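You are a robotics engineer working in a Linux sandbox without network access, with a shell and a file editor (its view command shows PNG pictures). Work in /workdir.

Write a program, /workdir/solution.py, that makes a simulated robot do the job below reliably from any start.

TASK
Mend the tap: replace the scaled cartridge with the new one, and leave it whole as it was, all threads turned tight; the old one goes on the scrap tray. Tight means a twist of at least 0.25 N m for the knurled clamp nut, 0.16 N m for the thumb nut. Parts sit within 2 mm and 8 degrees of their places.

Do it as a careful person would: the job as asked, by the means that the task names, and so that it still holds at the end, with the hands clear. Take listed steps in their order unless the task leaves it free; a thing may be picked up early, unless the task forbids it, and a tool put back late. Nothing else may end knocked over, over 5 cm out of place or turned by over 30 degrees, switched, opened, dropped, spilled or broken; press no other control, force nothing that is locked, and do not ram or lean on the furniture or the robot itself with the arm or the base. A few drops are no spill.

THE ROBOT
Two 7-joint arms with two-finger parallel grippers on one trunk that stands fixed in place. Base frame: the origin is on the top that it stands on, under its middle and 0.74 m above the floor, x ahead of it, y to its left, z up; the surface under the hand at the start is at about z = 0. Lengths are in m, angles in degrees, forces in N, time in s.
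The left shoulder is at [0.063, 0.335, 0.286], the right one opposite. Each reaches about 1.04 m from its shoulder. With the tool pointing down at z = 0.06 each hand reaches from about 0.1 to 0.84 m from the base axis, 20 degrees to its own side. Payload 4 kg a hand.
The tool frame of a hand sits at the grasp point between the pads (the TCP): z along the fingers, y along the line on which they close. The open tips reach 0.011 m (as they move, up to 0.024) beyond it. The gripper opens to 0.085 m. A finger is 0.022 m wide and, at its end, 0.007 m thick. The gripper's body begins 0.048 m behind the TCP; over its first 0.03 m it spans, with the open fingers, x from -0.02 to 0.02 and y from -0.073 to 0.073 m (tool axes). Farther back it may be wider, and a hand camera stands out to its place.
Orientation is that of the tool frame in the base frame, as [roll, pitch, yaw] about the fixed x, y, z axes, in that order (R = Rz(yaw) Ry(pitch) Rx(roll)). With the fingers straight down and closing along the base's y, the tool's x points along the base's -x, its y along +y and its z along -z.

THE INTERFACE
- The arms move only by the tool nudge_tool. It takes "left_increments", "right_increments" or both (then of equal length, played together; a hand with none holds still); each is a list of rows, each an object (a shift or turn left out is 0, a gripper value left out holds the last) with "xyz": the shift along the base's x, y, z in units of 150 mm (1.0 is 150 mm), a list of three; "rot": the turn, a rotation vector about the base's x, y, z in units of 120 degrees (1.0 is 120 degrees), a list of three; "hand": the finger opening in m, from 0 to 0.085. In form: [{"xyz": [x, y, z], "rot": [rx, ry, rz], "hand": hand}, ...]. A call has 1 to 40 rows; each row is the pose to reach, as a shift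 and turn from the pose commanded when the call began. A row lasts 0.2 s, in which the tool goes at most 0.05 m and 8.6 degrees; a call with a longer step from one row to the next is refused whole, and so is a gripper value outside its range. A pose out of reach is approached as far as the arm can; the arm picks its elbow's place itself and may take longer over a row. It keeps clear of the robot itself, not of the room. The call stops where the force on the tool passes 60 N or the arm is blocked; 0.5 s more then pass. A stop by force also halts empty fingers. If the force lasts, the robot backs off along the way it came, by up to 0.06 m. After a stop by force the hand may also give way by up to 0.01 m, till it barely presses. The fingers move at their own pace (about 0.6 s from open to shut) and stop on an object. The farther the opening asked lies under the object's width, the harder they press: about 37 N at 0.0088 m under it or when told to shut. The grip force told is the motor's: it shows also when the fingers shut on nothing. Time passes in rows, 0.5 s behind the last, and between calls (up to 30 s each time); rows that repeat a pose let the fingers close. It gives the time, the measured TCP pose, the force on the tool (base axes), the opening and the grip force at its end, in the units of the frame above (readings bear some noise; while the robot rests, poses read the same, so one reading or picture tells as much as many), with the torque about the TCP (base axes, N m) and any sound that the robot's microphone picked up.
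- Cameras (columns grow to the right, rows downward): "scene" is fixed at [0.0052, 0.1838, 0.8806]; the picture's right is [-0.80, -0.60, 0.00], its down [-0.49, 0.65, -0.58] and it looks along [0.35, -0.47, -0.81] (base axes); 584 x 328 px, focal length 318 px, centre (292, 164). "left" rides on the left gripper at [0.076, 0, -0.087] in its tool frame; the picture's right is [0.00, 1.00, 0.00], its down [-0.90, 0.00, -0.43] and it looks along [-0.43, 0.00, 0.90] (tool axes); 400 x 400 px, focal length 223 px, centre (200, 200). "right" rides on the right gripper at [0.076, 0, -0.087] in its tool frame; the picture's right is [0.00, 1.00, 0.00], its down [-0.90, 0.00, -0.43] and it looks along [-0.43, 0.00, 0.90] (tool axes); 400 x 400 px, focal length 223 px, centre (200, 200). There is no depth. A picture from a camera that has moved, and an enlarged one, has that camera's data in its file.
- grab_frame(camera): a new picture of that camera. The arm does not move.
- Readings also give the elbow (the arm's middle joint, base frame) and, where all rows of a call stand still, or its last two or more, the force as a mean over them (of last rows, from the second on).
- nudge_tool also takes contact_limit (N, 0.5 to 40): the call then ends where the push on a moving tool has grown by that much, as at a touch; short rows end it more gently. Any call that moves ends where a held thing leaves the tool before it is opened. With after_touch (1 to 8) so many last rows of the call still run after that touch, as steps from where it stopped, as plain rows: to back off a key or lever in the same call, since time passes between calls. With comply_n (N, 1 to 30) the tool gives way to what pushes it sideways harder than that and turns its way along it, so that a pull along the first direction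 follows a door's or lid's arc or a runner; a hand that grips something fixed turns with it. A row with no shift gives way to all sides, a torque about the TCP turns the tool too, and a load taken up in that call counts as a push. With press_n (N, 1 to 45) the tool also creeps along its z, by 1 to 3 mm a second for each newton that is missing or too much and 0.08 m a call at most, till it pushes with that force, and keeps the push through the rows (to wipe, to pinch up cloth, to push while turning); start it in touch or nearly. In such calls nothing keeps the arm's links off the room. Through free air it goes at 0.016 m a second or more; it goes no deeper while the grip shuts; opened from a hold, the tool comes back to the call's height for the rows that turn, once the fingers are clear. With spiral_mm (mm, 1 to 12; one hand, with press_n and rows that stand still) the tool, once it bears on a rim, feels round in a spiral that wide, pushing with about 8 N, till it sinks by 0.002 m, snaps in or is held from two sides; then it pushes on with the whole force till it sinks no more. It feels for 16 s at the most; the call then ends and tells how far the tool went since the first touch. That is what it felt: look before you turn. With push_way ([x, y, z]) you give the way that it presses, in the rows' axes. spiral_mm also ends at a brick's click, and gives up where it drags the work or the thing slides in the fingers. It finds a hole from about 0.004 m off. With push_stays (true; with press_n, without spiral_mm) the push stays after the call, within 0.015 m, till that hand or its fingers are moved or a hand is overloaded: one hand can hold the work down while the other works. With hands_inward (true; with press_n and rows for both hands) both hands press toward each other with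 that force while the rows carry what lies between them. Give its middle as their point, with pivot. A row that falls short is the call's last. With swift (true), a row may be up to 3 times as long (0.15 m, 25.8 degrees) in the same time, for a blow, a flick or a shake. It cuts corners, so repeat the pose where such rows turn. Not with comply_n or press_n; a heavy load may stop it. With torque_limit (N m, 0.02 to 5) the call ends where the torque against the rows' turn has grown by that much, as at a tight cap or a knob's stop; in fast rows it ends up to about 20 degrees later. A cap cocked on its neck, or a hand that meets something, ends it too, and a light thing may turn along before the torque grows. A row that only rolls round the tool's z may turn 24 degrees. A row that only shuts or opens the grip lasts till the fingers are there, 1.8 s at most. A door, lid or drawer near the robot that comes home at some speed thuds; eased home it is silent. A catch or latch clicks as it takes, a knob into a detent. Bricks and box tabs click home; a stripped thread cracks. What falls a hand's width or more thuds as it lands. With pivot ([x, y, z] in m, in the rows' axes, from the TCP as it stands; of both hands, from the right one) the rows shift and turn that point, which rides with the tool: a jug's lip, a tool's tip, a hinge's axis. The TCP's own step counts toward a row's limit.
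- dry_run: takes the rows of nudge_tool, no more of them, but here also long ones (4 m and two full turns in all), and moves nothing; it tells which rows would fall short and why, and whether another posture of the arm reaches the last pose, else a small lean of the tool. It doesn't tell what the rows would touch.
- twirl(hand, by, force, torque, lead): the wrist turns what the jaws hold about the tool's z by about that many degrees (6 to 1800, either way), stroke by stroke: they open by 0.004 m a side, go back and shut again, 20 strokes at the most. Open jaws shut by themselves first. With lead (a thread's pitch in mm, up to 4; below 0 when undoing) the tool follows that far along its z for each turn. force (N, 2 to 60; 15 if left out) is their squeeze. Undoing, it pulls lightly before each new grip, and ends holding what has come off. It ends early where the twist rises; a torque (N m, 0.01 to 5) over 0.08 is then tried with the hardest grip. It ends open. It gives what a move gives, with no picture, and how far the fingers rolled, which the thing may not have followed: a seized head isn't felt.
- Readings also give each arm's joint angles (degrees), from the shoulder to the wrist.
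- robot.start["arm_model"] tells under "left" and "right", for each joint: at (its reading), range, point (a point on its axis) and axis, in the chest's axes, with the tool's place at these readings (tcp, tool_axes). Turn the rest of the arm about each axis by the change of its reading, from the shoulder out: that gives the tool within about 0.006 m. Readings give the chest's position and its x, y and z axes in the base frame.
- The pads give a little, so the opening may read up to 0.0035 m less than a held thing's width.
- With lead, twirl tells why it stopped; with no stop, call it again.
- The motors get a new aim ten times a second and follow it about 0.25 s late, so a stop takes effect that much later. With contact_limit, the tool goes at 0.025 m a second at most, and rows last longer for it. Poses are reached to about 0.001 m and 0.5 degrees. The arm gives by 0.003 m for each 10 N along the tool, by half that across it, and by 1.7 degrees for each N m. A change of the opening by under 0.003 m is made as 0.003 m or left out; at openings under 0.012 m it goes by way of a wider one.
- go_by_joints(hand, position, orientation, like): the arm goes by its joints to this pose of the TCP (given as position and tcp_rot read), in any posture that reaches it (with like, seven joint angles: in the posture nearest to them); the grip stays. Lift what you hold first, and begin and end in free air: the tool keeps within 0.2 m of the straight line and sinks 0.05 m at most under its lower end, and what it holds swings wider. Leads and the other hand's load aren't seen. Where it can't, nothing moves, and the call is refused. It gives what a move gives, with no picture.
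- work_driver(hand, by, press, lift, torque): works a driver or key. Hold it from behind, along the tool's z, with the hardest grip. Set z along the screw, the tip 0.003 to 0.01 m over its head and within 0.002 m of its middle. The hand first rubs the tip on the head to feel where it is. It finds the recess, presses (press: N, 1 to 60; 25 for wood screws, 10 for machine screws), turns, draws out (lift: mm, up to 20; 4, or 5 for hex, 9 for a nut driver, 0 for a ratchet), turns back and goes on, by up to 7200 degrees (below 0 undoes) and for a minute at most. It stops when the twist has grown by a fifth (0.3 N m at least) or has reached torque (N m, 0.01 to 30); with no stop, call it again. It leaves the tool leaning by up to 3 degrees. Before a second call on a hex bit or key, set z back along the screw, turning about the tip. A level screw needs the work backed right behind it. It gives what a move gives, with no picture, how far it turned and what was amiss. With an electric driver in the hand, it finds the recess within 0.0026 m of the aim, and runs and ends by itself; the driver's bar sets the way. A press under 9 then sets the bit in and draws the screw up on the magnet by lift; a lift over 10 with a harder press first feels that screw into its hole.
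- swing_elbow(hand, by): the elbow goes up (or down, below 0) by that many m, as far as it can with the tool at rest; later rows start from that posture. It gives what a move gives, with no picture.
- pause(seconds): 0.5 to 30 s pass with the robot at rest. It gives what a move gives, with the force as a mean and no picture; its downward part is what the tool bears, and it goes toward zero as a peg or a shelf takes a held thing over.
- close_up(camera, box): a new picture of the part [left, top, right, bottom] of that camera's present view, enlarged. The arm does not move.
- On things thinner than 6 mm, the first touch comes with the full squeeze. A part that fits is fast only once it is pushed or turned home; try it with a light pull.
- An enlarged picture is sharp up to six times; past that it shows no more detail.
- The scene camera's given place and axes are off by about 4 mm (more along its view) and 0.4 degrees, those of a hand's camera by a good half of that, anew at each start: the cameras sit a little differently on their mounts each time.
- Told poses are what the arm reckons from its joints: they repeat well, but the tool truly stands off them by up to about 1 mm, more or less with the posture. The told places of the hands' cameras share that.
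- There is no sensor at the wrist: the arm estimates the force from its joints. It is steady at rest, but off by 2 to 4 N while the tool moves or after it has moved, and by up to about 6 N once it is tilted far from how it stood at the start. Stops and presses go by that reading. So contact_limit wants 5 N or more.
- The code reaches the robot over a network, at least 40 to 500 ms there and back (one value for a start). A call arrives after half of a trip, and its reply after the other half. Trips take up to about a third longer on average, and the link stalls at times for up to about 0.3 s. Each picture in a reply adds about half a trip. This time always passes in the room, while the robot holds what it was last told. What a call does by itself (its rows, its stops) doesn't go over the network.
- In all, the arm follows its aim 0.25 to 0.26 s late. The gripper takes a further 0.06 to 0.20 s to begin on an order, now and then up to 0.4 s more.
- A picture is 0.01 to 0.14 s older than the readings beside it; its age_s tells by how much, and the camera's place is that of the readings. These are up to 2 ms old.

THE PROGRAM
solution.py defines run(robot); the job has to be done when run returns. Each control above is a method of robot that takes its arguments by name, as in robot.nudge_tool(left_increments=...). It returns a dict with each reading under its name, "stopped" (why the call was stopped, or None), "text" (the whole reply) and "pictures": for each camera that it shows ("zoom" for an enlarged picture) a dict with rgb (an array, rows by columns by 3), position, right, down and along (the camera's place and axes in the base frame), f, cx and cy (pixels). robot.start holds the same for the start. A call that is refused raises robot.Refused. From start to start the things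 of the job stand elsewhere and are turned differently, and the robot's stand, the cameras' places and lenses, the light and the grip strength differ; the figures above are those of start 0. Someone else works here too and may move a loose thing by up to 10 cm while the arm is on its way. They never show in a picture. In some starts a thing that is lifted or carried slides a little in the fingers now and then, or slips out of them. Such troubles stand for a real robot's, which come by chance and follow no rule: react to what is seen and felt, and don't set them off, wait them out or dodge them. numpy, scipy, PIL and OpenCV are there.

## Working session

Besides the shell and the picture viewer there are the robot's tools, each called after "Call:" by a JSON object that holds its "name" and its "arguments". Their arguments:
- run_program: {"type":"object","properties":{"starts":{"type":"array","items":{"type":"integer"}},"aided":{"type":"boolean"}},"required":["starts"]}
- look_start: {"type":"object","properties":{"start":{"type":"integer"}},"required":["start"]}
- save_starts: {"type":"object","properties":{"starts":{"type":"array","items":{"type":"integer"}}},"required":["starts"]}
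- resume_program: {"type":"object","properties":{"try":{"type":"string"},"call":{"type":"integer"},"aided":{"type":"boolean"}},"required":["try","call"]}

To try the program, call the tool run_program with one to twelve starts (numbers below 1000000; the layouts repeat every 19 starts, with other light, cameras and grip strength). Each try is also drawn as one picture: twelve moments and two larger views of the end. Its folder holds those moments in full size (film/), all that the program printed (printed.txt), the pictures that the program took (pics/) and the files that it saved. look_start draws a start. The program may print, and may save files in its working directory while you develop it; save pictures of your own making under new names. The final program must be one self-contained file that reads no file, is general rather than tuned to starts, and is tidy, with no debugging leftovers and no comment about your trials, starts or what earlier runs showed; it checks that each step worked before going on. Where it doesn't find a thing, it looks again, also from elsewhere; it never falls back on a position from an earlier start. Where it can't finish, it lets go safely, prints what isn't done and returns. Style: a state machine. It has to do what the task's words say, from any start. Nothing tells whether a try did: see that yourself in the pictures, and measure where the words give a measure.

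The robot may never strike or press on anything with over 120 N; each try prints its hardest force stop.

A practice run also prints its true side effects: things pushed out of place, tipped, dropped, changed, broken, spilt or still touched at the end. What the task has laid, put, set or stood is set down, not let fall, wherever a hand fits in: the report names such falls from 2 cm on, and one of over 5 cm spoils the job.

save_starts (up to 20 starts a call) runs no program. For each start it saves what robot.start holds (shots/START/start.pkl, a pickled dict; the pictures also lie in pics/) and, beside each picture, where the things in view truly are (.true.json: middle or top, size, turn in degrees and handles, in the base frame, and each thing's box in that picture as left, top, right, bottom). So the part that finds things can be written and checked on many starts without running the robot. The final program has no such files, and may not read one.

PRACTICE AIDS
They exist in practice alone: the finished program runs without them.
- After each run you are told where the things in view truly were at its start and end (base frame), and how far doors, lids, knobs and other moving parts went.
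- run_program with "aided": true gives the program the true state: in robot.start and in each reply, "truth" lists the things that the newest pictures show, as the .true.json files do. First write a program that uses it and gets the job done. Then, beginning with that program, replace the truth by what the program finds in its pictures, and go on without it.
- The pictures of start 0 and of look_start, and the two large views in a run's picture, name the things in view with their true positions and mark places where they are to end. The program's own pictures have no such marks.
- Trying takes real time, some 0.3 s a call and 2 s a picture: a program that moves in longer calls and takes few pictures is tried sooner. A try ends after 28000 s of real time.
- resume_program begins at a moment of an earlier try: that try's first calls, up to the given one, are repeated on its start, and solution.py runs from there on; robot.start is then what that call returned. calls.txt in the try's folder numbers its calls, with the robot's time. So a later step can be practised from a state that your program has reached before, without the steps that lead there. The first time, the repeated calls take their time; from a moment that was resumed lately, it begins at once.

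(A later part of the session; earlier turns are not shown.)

View /workdir/v/a.png

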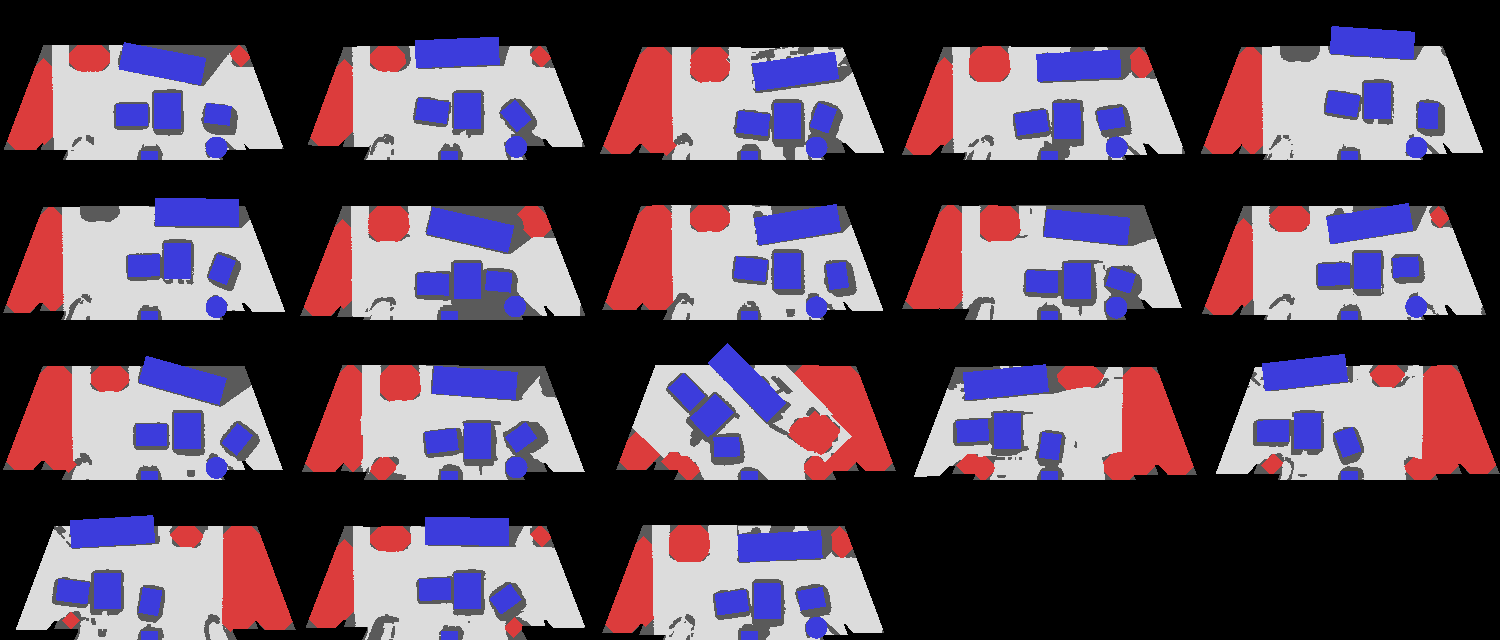

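```bash
cd /workdir && wc -l src/*.py && cat mk.py && cat src/00_head.py src/10_models.py
```

```text
  107 src/00_head.py
  225 src/10_models.py
  129 src/20_view.py
  153 src/22_fit.py
   48 src/25_dots.py
  193 src/30_arm.py
  102 src/40_bench.py
  393 src/50_skills.py
  452 src/60_job.py
 1802 total
import sys,glob,base64,zlib
s=''.join(open(f).read() for f in sorted(glob.glob('/workdir/src/*.py')))
a=sys.argv[1:]
if a[:1]!=['final']:
    s+=open('/workdir/dev/hook.py').read()
    for x in a:
        if x.endswith('.py'): s+=open(x).read()
    a=[x for x in a if not x.endswith('.py')]
    if a: s+='\nRESUME=(%s,%r)\n'%(a[1],base64.b64encode(zlib.compress(open('/workdir/runs/%s/s%s.pkl'%tuple(a[:2]),'rb').read())))
compile(s,'s','exec');open('/workdir/solution.py','w').write(s)
"""Replace the cartridge of a mixer tap with a two-armed robot.

The arm farther from the tap does the work; the nearer one holds the tap's board
down while push fits are pulled. Parts are located by fitting their outlines to
pictures of the hand camera, which is first calibrated on the lever's two dots.
Lengths are in m, angles in degrees, poses are 4 x 4 matrices in the base frame.
"""
from collections import Counter
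from contextlib import suppress
from dataclasses import dataclass, field, replace
from functools import partial
from itertools import islice, product

import cv2
import numpy as np
from scipy import ndimage
from scipy.optimize import least_squares
from scipy.spatial import KDTree
from scipy.spatial.transform import Rotation

MM = 0.001
UP = np.array([0.0, 0.0, 1.0])


class Trouble(Exception):
    """A step did not work, but may be tried again."""


# ---------------------------------------------------------------- geometry

def wrap(angle):
    return (angle + 180.0) % 360.0 - 180.0


def heading(angle):
    return np.array([np.cos(np.radians(angle)), np.sin(np.radians(angle)), 0.0])


def bearing(vector):
    return float(np.degrees(np.arctan2(vector[1], vector[0])))


def norm(vectors):
    return np.linalg.norm(vectors, axis=-1)


def unit(vectors):
    return vectors / np.maximum(norm(vectors), 1e-12)[..., None]


def pose(position=(0, 0, 0), turn=(0, 0, 0)):
    """The pose with this position and this rotation vector."""
    matrix = np.eye(4)
    matrix[:3, :3] = Rotation.from_rotvec(np.array(turn, float), degrees=True).as_matrix()
    matrix[:3, 3] = position
    return matrix


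def inverse(frame):
    return np.linalg.inv(frame)


def apply(frame, points):
    return np.asarray(points) @ frame[:3, :3].T + frame[:3, 3]


def shifted(frame, offset):
    moved = frame.copy()
    moved[:3, 3] += offset
    return moved


def at_height(frame, z):
    return shifted(frame, UP * (z - frame[2, 3]))


def turn_of(frame):
    return Rotation.from_matrix(frame[:3, :3]).as_rotvec(degrees=True)


def lean_of(frame):
    """Angle between the frame's z and the vertical."""
    return float(np.degrees(np.arccos(np.clip(frame[2, 2], -1, 1))))


def on_its_side(frame):
    return 45 < lean_of(frame) < 135


def yaw_of(frame):
    """The turn about the vertical that is left when the lean is taken out."""
    return bearing([frame[0, 0] + frame[1, 1], frame[1, 0] - frame[0, 1]])


def distance(frame, other):
    """How far two poses are apart, a degree counting as a millimetre."""
    return max(norm((frame - other)[:3, 3]), norm(turn_of(frame @ inverse(other))) * MM)


FLIP = pose(turn=(180, 0, 0))


def tool_pose(position, azimuth, tilt=0.0):
    """Fingers down, the camera toward azimuth; a tilt swings the tips toward the camera's side."""
    return pose(position, UP * azimuth) @ FLIP @ pose(turn=(0, tilt, 0))


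# ---------------------------------------------------------------- the things

# Hue, its tolerance and the least saturation of the colours that are looked for.
HUES = {"red": (0, 12, 0.4), "blue": (212, 22, 0.3), "brass": (45, 12, 0.45), "wood": (34, 13, 0.22)}


def no_points():
    return np.zeros((0, 3))


@dataclass
class Shape:
    """What a camera can see of a thing: sharp edges, silhouettes and colours."""

    points: np.ndarray = field(default_factory=no_points)
    tangents: np.ndarray = field(default_factory=no_points)
    silhouettes: list = field(default_factory=list)  # each gives points and tangents for an eye
    solids: list = field(default_factory=list)  # each tells which points lie inside
    paints: list = field(default_factory=list)  # colour name, points

    def __add__(self, other):
        return Shape(np.vstack([self.points, other.points]), np.vstack([self.tangents, other.tangents]),
                     self.silhouettes + other.silhouettes, self.solids + other.solids, self.paints + other.paints)

    def moved(self, frame):
        back = inverse(frame)

        def carried(points, tangents):
            return apply(frame, points), tangents @ frame[:3, :3].T

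        return Shape(*carried(self.points, self.tangents),
                     [lambda eye, rim=rim: carried(*rim(apply(back, eye))) for rim in self.silhouettes],
                     [lambda points, test=test: test(apply(back, points)) for test in self.solids],
                     [(name, apply(frame, points)) for name, points in self.paints])

    def contains(self, points):
        return np.any([test(points) for test in self.solids], axis=0)

    def without(self, other):
        keep = ~other.contains(self.points)
        return Shape(self.points[keep], self.tangents[keep], self.silhouettes,
                     [lambda points: self.contains(points) & ~other.contains(points)], self.paints)

    def unhidden(self, points, eye):
        steps = np.r_[0.6:44:1.3, 44:150:5] * MM
        return ~self.contains(points[:, None] + steps[:, None] * unit(eye - points)[:, None]).any(1)

    def outline(self, eye, every=1):
        """Points and tangents of the edges and silhouettes that show from a place."""
        pieces = [(self.points, self.tangents)] + [rim(eye) for rim in self.silhouettes]
        points, tangents = (np.vstack(arrays)[::every] for arrays in zip(*pieces))
        seen = self.unhidden(points, eye)
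        return points[seen], tangents[seen]


def spokes(angles):
    return np.column_stack([np.cos(angles), np.sin(angles), np.zeros(len(angles))])


# The makers of shapes take millimetres.

def ring(radius, height):
    outward = spokes(np.linspace(0, 2 * np.pi, int(5 * radius) + 6, endpoint=False))
    return Shape((outward * radius + UP * height) * MM, np.cross(UP, outward))


def rings(*sizes):
    return sum((ring(*size) for size in sizes), Shape())


def lines(*corners, pitch=1.2):
    shape = Shape()
    for start, end in zip(np.array(corners[:-1], float), np.array(corners[1:], float)):
        count = max(int(norm(end - start) / pitch), 2)
        points = start + (end - start) * (np.arange(count)[:, None] + 0.5) / count
        shape += Shape(points * MM, np.tile(unit(end - start), (count, 1)))
    return shape


def oblong(x0, x1, half_width, z, pitch=1.2):
    return lines(*[(x, side * half_width, z) for x, side in ((x0, -1), (x1, -1), (x1, 1), (x0, 1), (x0, -1))], pitch=pitch)


def block(x0, x1, half_width, z0, z1):
    low, high = np.array([x0, -half_width, z0]) + 0.15, np.array([x1, half_width, z1]) - 0.15
    return Shape(solids=[lambda points: np.all((points > low * MM) & (points < high * MM), axis=-1)])


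def turned(*profile, bore=((-1, 0),)):
    """A solid of revolution from its (radius, height) corners, of which the first two make its steep wall."""
    (radii, heights), (bore_radii, bore_heights) = np.array(profile, float).T, np.array(bore, float).T
    levels = np.arange(heights[0] + 0.6, heights[1], 1.2)[:, None, None]

    def inside(points):
        radius, height = np.hypot(points[..., 0], points[..., 1]) / MM, points[..., 2] / MM
        return ((height > heights[0] + 0.15) & (height < heights[-1] - 0.15)
                & (radius < np.interp(height, heights, radii) - 0.2)
                & (radius > np.interp(height, bore_heights, bore_radii) + 0.2))

    def flanks(eye):
        spread = np.arccos(min(radii[0] * MM / max(norm(eye[:2]), 1e-6), 1))
        sides = spokes(np.arctan2(eye[1], eye[0]) + [-spread, spread])
        points = (sides * np.interp(levels, heights, radii) + levels * UP).reshape(-1, 3)
        return points * MM, np.tile(UP, (len(points), 1))

    return Shape(silhouettes=[flanks], solids=[inside])


def shoulder(radius, height, rounding):
    """The silhouette of a rounded top edge whose centre of curvature runs on a ring."""
    core = rings((radius, height), (radius, height))
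    outward = np.cross(core.tangents, UP)
    sides = np.repeat([1, -1], len(outward) // 2)

    def horizon(eye):
        away, below = ((core.points - eye) * outward).sum(1), height * MM - eye[2]
        slope = np.arctan2(below, away) + sides * np.arccos(np.maximum(-rounding * MM / np.hypot(away, below), -1))
        normals = outward * np.cos(slope)[:, None] + UP * np.sin(slope)[:, None]
        keep = slope % (2 * np.pi) < np.pi / 2
        return (core.points + rounding * MM * normals)[keep], core.tangents[keep]

    return Shape(silhouettes=[horizon])


def painted(colour, shape):
    return Shape(paints=[(colour, shape.points[::3])])


def tray(colour, length, width, height, floor):
    x, y = length / 2, width / 2
    return (block(-x, x, y, -1, height).without(block(7 - x, x - 7, y - 7, floor, 99)) + oblong(-x, x, y, height, 2)
            + painted(colour, oblong(20 - x, x - 20, y - 20, floor, 3)))


DOT_RADIUS, DOT_SPACING = 2.5 * MM, 8.06 * MM
DOTS = np.array([[0.0278, -DOT_SPACING / 2, 0.0143], [0.0278, DOT_SPACING / 2, 0.0143]])  # red, blue
BOARD_TOP, TRAY_FLOOR = 0.030, 0.004

# Each part's origin is the middle of its underside; x points along the key, the handle or the spout.
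THUMB_NUT_SHAPE = (turned((12.1, 0), (12.25, 10.5), (10.4, 14.1)) + rings((12.1, 0), (10.4, 14.1), (2.7, 0))
                   + shoulder(12.15, 10.5, 0.1) + painted("black", rings((12.4, 5), (12, 12), (1.5, -0.1))))
HANDLE = (block(17, 92, 8.5, -8, 0) + lines((19, -9, -1.5), (91, -9, -1.5)) + lines((19, 9, -1.5), (91, 9, -1.5))
          + lines((92.5, -7, -1), (92.5, 7, -1)) + lines((91, -2, -8), (91, 2, -8))).moved(pose((0, 0, 0.0114), (0, -6, 0)))
LEVER_SHAPE = (turned((19.4, 0), (19.4, 12.1), (18, 14)).without(block(-5.1, 5.1, 5.1, -1, 15)) + HANDLE
               + rings((19.4, 0), (19.4, 12.1), (18, 14)) + oblong(-4.8, 4.8, 4.8, 14, 0.6) + oblong(-4.8, 4.8, 4.8, 0, 0.6)
               + sum(((ring(2.5, 0.1) + painted(colour, ring(1, 0.1))).moved(pose(place, (0, -6, 0)))
                      for colour, place in zip(("red", "blue"), DOTS)), Shape()))
DOME_SHAPE = (turned((23.5, 0), (23.5, 26.8), (22.2, 31.5), (18.7, 35), (15, 35.5), bore=((20.5, 32), (9.7, 32.4)))
              + rings((23.5, 0), (20.5, 0), (9.7, 35.5), (9.7, 32.4)) + shoulder(14, 26.8, 9.5))
CLAMP_NUT_SHAPE = (turned((20.2, 0), (20.2, 22.5), (18.7, 25), bore=((16.5, 21.9), (9.4, 22)))
                   + rings((20.2, 0), (16.5, 0), (18.7, 25), (9.4, 25), (9.4, 22)) + shoulder(20.1, 22.5, 0.1)
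                   + painted("brass", rings((14, 25.1), (20.3, 16), (18.3, -0.1))))
SPINDLE = (turned((9, 34), (9, 42)) + turned((2.5, 55.4), (2.5, 63), (1.5, 64)) + rings((9, 34), (9, 42), (1.5, 64))
           + block(-4.4, 4.4, 4.4, 42, 55.4) + oblong(-4.4, 4.4, 4.4, 55.4, 0.6) + oblong(-4.4, 4.4, 4.4, 42, 0.6)
           + sum((lines((x, y, 42), (x, y, 55.4)) for x, y in product((-4.4, 4.4), repeat=2)), Shape())
           + painted("brass", oblong(-4.6, 4.6, 4.6, 49, 0.4)))
KEY = (block(12, 15.7, 2.7, 2, 19.3) + oblong(12.3, 15.7, 2.7, 19.3, 0.5)
       + sum((lines((15.7, y, 6), (15.7, y, 19.3), pitch=0.6) for y in (-2.7, 2.7)), Shape()))
OLD_CARTRIDGE_SHAPE = turned((12.5, 0), (12.5, 34)) + rings((12.5, 1), (12.5, 34)) + SPINDLE + KEY
NEW_CARTRIDGE_SHAPE = (OLD_CARTRIDGE_SHAPE + rings((12.5, 4), (12.5, 7)) + painted("blue", rings((12.6, 14), (10.7, 34.1)))
                       + painted("red", lines((15.8, 0, 6), (15.8, 0, 19.4), (13, 0, 19.4), pitch=0.4)))
BODY_SHAPE = ((turned((23.4, 90), (23.4, 102), bore=((12.9, 0),))
               + turned((16.3, 102), (16.3, 114.5), (15.7, 116), bore=((12.8, 114.8), (13.6, 116)))
               + rings((23.4, 102), (15.7, 116), (13.6, 116), (12.8, 114.8))).without(block(10, 18, 3.7, 95, 120))
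              + sum((lines((16, y, 102), (16, y, 115), (13, y, 116)) for y in (-3.45, 3.45)), Shape()))
BOARD_SHAPE = (block(-75, 105, 67.5, 0, 30) + oblong(-73.7, 103, 65.7, 29.7, 2.5) + painted("wood", oblong(-65, 95, 56, 30.5, 4))
               + block(-24, 24, 24, 29, 91) + block(0, 118, 15, 50, 92))
WHOLE_TAP_SHAPE = BOARD_SHAPE + (HANDLE + rings((18, 14), (11, 27))).moved(pose(UP * 0.138))
SCRAP_TRAY_SHAPE, SPARES_TRAY_SHAPE = tray("red", 130, 100, 28, 4), tray("blue", 160, 110, 11, 4)
LEAFLET_SHAPE = (block(-305, 0, 210, -120, 0) + oblong(-303, -3, 210, 0, 4)
                 + oblong(-102, -33, 44, 0, 2).moved(pose((0, 0.159, 0)))).moved(pose(turn=(0, 62, 0)))


@dataclass(eq=False)
class Part:
    """A part of the tap and how it is handled."""

    name: str
    shape: Shape
    seat: float  # height of its underside when it is home
    height: float
    width: float  # between the fingers
    grip: tuple  # the lowest place on it that the finger tips may reach
    leans: tuple = (0, 90, 180)  # the turns about its y at which it rests on a flat top, the upright one first
    ride: float = 0.0  # how far above its seat it rests until it is screwed or pressed home
    keyed: bool = False
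    push_fit: bool = False
    pitch: float = 0.0  # of its thread, in mm
    torque: float = 0.0  # to tighten it, in N m
    spare: float = 0.016  # how much wider than the part the fingers open

    @property
    def opening(self):
        return self.width + self.spare

    def middle(self, place):
        return apply(place, (self.grip[0], 0, self.height / 2))

    def levels(self, place):
        return apply(place, self.shape.points)[:, 2]

    def laid(self, frame, spot):
        """The part turned like this frame, resting with its middle over a spot."""
        return shifted(frame, spot - np.r_[self.middle(frame)[:2], self.levels(frame).min()])

    def lies(self, spot, step):
        """Every way in which it can rest over a spot, in steps of so much yaw."""
        frames = [pose(turn=(0, lean, 0)) for lean in self.leans]
        if self is LEVER:
            frames += [pose(turn=(0, 6.5, 0)) @ pose(turn=(roll, 0, 0)) for roll in (-90, 90)]
        return [self.laid(each, spot) for frame in frames
                for each in yawed(frame, range(0, 360, step) if self.keyed or on_its_side(frame) else [0])]


THUMB_NUT = Part("thumb nut", THUMB_NUT_SHAPE, 0.152, 0.014, 0.024, (0, 0, 0.0025), ride=0.003, pitch=0.8, torque=0.26)
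LEVER = Part("lever", LEVER_SHAPE, 0.138, 0.014, 0.018, (0.033, 0, 0.0035), (10, 183.5), keyed=True)
DOME = Part("dome cover", DOME_SHAPE, 0.102, 0.0355, 0.0476, (0, 0, 0.011), ride=0.002, push_fit=True)
CLAMP_NUT = Part("clamp nut", CLAMP_NUT_SHAPE, 0.108, 0.025, 0.040, (0, 0, 0.004), ride=0.005, pitch=1.5, torque=0.38)
OLD_CARTRIDGE, NEW_CARTRIDGE = (
    Part(name, shape, 0.096, 0.064, 0.025, (0, 0, 0.022), (0, 90), keyed=True, push_fit=True)
    for name, shape in (("scaled cartridge", OLD_CARTRIDGE_SHAPE), ("new cartridge", NEW_CARTRIDGE_SHAPE)))
COVERS = [CLAMP_NUT, DOME, LEVER, THUMB_NUT]
MENDED = [NEW_CARTRIDGE] + COVERS
HANDLE_END = np.array([0.075, 0, 0.0153])
SPINDLE_TOP, COLLAR_TOP = 0.160, 0.116
```

```bash
cd /workdir && cat src/30_arm.py
```

```text
# ---------------------------------------------------------------- the arms

OPEN = 0.085
TOUCH = 7.0  # N
EASY_POSTURE = [0, 15, 0, 80, 0, 85, 0]


def azimuth_of(tool):
    return yaw_of(tool @ FLIP)


class Arm:
    """One arm with its gripper and its camera."""

    def __init__(self, robot, name):
        start, model = robot.start, robot.start["arm_model"][name]
        self.robot, self.name = robot, name
        self.shoulder = np.add(start["chest position"], model["point"][1])
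        self.hand_length = norm(np.subtract(model["tcp"], model["point"][5]))
        self.roll_sign = np.sign(np.dot(model["axis"][6], model["tool_axes"][2]))
        self.read(start)
        self.whole_picture = start["pictures"][name]
        self.mount = inverse(self.tool) @ camera_pose(self.whole_picture)
        self.correction = np.eye(4)
        self.least_opening = None  # set while something is held

    def read(self, reply):
        position, angles, self.opening, force, self.joints, elbow = (
            reply[f"{self.name}_{key}"]
            for key in ("position", "tcp_rot", "opening", "contact_force", "joint angles", "elbow"))
        self.tool = pose(position, Rotation.from_euler("xyz", angles, degrees=True).as_rotvec(degrees=True))
        self.force = np.array(force)
        by_joints = bearing(self.wrist(self.tool) - elbow) - self.roll_sign * self.joints[6]
        self.azimuth = by_joints + wrap(azimuth_of(self.tool) - by_joints)

    def call(self, control, **arguments):
        """Use a control of the robot; gives why it stopped early, if it did."""
        reply = getattr(self.robot, control)(**arguments)
        self.read(reply)
        stopped = reply["stopped"] or ""
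        if self.least_opening and self.opening < self.least_opening:
            self.least_opening = None
            raise Trouble("it slipped out of the fingers")
        return stopped

    # ---- reach

    def wrist(self, tool):
        return tool[:3, 3] - self.hand_length * tool[:3, 2]

    def bearing_to(self, point):
        return bearing(point - self.shoulder)

    def roll(self, tool):
        return wrap(azimuth_of(tool) - self.bearing_to(self.wrist(tool)))

    def span(self, tool):
        """The wrist's level distance from the shoulder, and the least and the most that it may be."""
        offset = self.wrist(tool) - self.shoulder
        least = np.interp(offset[2], (0, 0.15, 0.25, 0.4), (0.27, 0.24, 0.32, 0.37))
        return norm(offset[:2]), least, np.sqrt(max(0.705 ** 2 - offset[2] ** 2, least ** 2))

    def suits(self, tool):
        """A quick test of whether the arm can take this pose."""
        span, least, most = self.span(tool)
        return least < span < most and abs(self.roll(tool)) < 155

    def drawn_in(self, tool):
        """The pose, shifted toward or away from the shoulder as far as the arm's reach demands."""
        span, least, most = self.span(tool)
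        return shifted(tool, heading(self.bearing_to(self.wrist(tool))) * (np.clip(span, least, most + 5 * MM) - span))

    def ways(self, *goals):
        """The straight way through these poses, and one that first goes out in front, clear of the robot itself."""
        out = np.array([0.38, (self.tool[1, 3] + goals[0][1, 3]) / 2, 0.3])
        detour = [self.drawn_in(shifted(tool, out - tool[:3, 3])) for tool in (self.tool, goals[0])]
        return [self.route(way, 0.035) for way in (goals, [*detour, *goals])]

    def can_go(self, poses):
        with suppress(self.robot.Refused):
            return "fall short" not in self.robot.dry_run(**self.rows(poses[:-1:len(poses) // 20 + 1] + poses[-1:]))["text"]
        return False

    def reaches(self, *goals):
        return any(self.can_go(way) for way in self.ways(*goals))

    # ---- moving

    def route(self, goals, step=0.045, turn=8.0):
        """Poses in even steps through the goals, turning the way that the wrist allows."""
        def coordinates(tool, azimuth):
            return np.r_[tool[:3, 3], azimuth, turn_of(inverse(tool_pose((0, 0, 0), azimuth)) @ tool)]

        poses, last = [], coordinates(self.tool, self.azimuth)
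        for goal in goals:
            change = wrap(azimuth_of(goal) - last[3])
            azimuth = last[3] + change if abs(change) < 20 else self.bearing_to(self.wrist(goal)) + self.roll(goal)
            way = coordinates(goal, azimuth) - last
            count = int(max(norm(way[:3]) / step, norm(way[3:]) / turn)) + 1
            for here in last + way * np.arange(1, count + 1)[:, None] / count:
                poses.append(tool_pose(here[:3], here[3]) @ pose(turn=here[4:]))
            last = last + way
        return poses

    def rows(self, poses, opening=None):
        rows, turn = [], np.zeros(3)
        for goal in poses:
            shortest = turn_of(goal @ inverse(self.tool))
            turn = min(shortest, shortest - 360 * unit(shortest), key=lambda option, last=turn: norm(option - last))
            rows.append({"xyz": ((goal - self.tool)[:3, 3] / 0.15).tolist(), "rot": (turn / 120).tolist()})
        if opening is not None:
            rows[0]["hand"] = float(min(opening, OPEN))
        return {f"{self.name}_increments": rows}

    def follow(self, poses, opening=None, **options):
        size = len(poses) if len(poses) <= 32 else 21
        for first in range(0, len(poses), size):
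            if first and self.miss(poses[first - 1]) > 0.5 * MM:
                if self.miss(poses[first - 1]) > 0.02:
                    return "it fell short"
                poses[first:first + 1] = self.route([poses[first]])
            stopped = self.call("nudge_tool", **self.rows(poses[first:first + size], opening), **options)
            if stopped:
                return stopped
        return ""

    def miss(self, goal):
        return distance(goal, self.tool)

    def move(self, *goals, opening=None, step=0.045, within=3 * MM):
        """Go through free air, and make sure of having arrived."""
        step = min(step, 0.028) if self.least_opening else step
        stopped = self.follow(self.route(goals, step), opening)
        for _ in range(2):
            if not stopped and within < self.miss(goals[-1]) < 0.03:
                stopped = self.follow(self.route(goals[-1:], step))
        if stopped or self.miss(goals[-1]) > max(within, 4 * MM):
            raise Trouble(f"the {self.name} hand did not arrive. {stopped}")

    def rise(self, height, step=0.045):
        self.move(shifted(self.tool, UP * height), step=step, within=0.02)

    def untangle(self):
        """If the shoulder or the wrist has turned over, rise and bring the arm back into an easy posture."""
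        _, shoulder, upper_arm, _, forearm, wrist, _ = self.joints
        if shoulder > -10 and wrist > 5 and max(abs(upper_arm), abs(forearm)) < 115:
            return
        self.follow(self.route([at_height(self.tool, 0.2), self.drawn_in(at_height(self.tool, 0.4))], 0.028))
        if self.tool[2, 3] > 0.25:
            ahead = np.clip(self.bearing_to(self.tool[:3, 3]), -40, 40)
            place = self.shoulder * (1, 1, 0) + 0.42 * heading(ahead) + UP * 0.4
            self.call("go_by_joints", hand=self.name, position=place.tolist(), orientation=[180, 0, float(ahead)], like=EASY_POSTURE)

    def feel(self, goal, limit=TOUCH, step=2 * MM):
        """Creep toward a pose; tells whether something was touched on the way."""
        return bool(self.follow(self.route([goal], step), contact_limit=limit))

    def twist(self, angle, step, limit, pitch=0.0):
        """Turn about the vertical, following a thread; tells whether the torque grew to the limit."""
        angles = np.linspace(0, angle, round(abs(angle) / step) + 1)[1:]
        poses = [shifted(turned_by(self.tool, UP * each), UP * each / 360 * pitch * MM) for each in angles]
        return bool(self.follow(poses, torque_limit=limit))

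    def press(self, force, rows=5, **options):
        return self.follow([self.tool] * rows, press_n=force, push_way=[0, 0, -1], **options)

    def set_fingers(self, opening):
        self.least_opening = None
        self.follow([self.tool], opening)

    # ---- looking

    def viewpoint(self, target, tool, distance=0.18, slant=25.0):
        """The tool pose, shifted so that the camera sees a point at this angle off the tool's z."""
        angle = np.radians(slant)
        return shifted(tool, target - apply(tool, self.mount[:3, 3] + distance * np.array([-np.sin(angle), 0, np.cos(angle)])))

    def look(self, target=None, size=None):
        """The camera's whole view, or an enlarged one that is so wide at a point."""
        if target is None:
            picture = self.robot.grab_frame(camera=self.name)["pictures"][self.name]
        else:
            whole = self.whole_picture
            extent = np.array(np.shape(whole["rgb"])[1::-1])
            local = apply(inverse(self.tool @ self.mount @ self.correction), target)
            scale = whole["f"] / max(local[2], 0.02)
            half = int(np.clip(size * scale / 2, extent.min() / 12, extent.min() / 2))
            middle = np.clip(local[:2] * scale + (whole["cx"], whole["cy"]), half, extent - half).astype(int)
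            box = np.r_[middle - half, middle + half].tolist()
            picture = self.robot.close_up(camera=self.name, box=box)["pictures"]["zoom"]
        return View(picture, self.correction, self.tool, self.opening)
```

```bash
cd /workdir && cat src/40_bench.py
```

```text
# ---------------------------------------------------------------- what stands where

CELL = 0.005
GROUND = np.stack(np.meshgrid(np.arange(0, 0.8, CELL), np.arange(-0.75, 0.75, CELL), [0.0], indexing="ij"), -1)[:, :, 0]
TRUNK_SHAPE = block(-60, 45, 45, 0, 900)
RESTING_ARM_SHAPE = turned((55, 0), (55, 180), (75, 240), (75, 400))
WRIST_BOXES = [((-0.04, -0.04, -0.14), (0.04, 0.04, -0.08)), ((-0.044, -0.044, -0.36), (0.044, 0.044, -0.14)),
               ((0.04, -0.025, -0.125), (0.1, 0.025, -0.075))]


def read_chart(chart, points):
    return sample(chart.astype(np.float32), (points - GROUND[0, 0])[..., 1::-1] / CELL)


def hand_points(opening, margin):
    """Points that fill the hand and a margin round it, in the tool frame."""
    clouds = []
    for box in np.vstack([gripper_boxes(opening), WRIST_BOXES]):
        low, high = box.min(0) - margin, box.max(0) + margin
        pitch = 0.006 if box[1, 2] > -0.005 else 0.02
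        axes = [np.linspace(a, b, int((b - a) / pitch) + 2) for a, b in zip(low, high)]
        clouds.append(np.stack(np.meshgrid(*axes), -1).reshape(-1, 3))
    return np.vstack(clouds)


class Bench:
    """What is known of the table and the things on it."""

    def __init__(self):
        self.tap = None
        self.stack = [OLD_CARTRIDGE] + COVERS  # the parts on the tap, bottom first
        self.places = {}  # the poses of the parts that lie about
        self.fixtures = {"trunk": (TRUNK_SHAPE, pose())}
        self.seen, self.bare, self.cluttered = np.zeros((3, *GROUND.shape[:2]), bool)
        self.charted = False

    def seat(self, part, raised=0.0):
        return shifted(self.tap, UP * (part.seat + raised))

    def top(self):
        """The middle of what shows of the tap from above."""
        return self.tap[:3, 3] + UP * (0.145 if self.stack else 0.11)

    def top_shape(self):
        return sum((part.shape.moved(pose(UP * part.seat)) for part in self.stack[-3:]), BODY_SHAPE)

    def things(self, but=()):
        """(shape, pose) of everything but these parts; "tap" stands for the tap and all that is on it."""
        things = [thing for name, thing in self.fixtures.items() if name not in but]
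        things += [(part.shape, place) for part, place in self.places.items() if part not in but]
        if self.tap is not None and "tap" not in but:
            things += [(BOARD_SHAPE + BODY_SHAPE, self.tap)]
            things += [(part.shape, self.seat(part)) for part in self.stack if part not in but]
        return things

    def fills(self, points, but=()):
        """Which points lie inside something."""
        return np.any([shape.contains(apply(inverse(frame), points)) for shape, frame in self.things(but)], axis=0)

    def has_room(self, tool, opening, margin, but=()):
        points = apply(tool, hand_points(opening, margin))
        return points[:, 2].min() > -1.5 * margin and not self.fills(np.maximum(points, (-9, -9, 7 * MM)), but).any()

    def floor(self, points):
        """The points of the table, tray or board that lie under these points."""
        ground = np.asarray(points) * (1, 1, 0)
        heights = [height * self.fills(ground + UP * (height - 0.5 * MM), self.places) for height in (TRAY_FLOOR, BOARD_TOP)]
        return ground + np.max(heights, axis=0)[..., None] * UP

    def open_spots(self, around, reach, eye):
        """Spots near a point where a small thing could lie and be seen from a place."""
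        spots = self.floor(around + grid(reach, 4 * MM))
        rays = spots[:, None] + UP * 0.012 + np.arange(0, 0.16, 0.015)[:, None] * unit(eye - spots)[:, None]
        return spots[~self.fills(rays).any(1)]

    def chart(self, views):
        """Note where these views show bare table, and where they show something else."""
        shown = [view.shows(GROUND) for view in views]
        bare = [seen & (sample(view.bare(), view.project(GROUND)) > 0.5) for view, seen in zip(views, shown)]
        self.bare = np.where(np.any(shown, axis=0), np.any(bare, axis=0), self.bare)
        self.seen = self.seen | np.any(shown, axis=0)
        unexplained = self.seen & ~self.bare & (ndimage.distance_transform_edt(~self.footprints()) * CELL > 0.05)
        self.cluttered = ndimage.binary_opening(unexplained, iterations=8)

    def footprints(self):
        return self.fills(GROUND + UP * 0.003) | self.fills(GROUND + UP * 0.01)

    def in_clutter(self, points):
        """Which points are low over things that have nothing to do with the job."""
        return (points[..., 2] < 0.08) & (read_chart(self.cluttered, points) > 0.5)

    def elbow_room(self):
        """For each cell of the table, how far it is from anything that is not bare table."""
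        return ndimage.distance_transform_edt(self.bare & ~self.footprints()) * CELL

    def in_scrap_tray(self, part):
        if part not in self.places:
            return False
        middle = apply(inverse(self.fixtures["scrap tray"][1]), part.middle(self.places[part]))
        return bool(np.all(np.abs(middle) < (0.05, 0.035, 0.045)))
```

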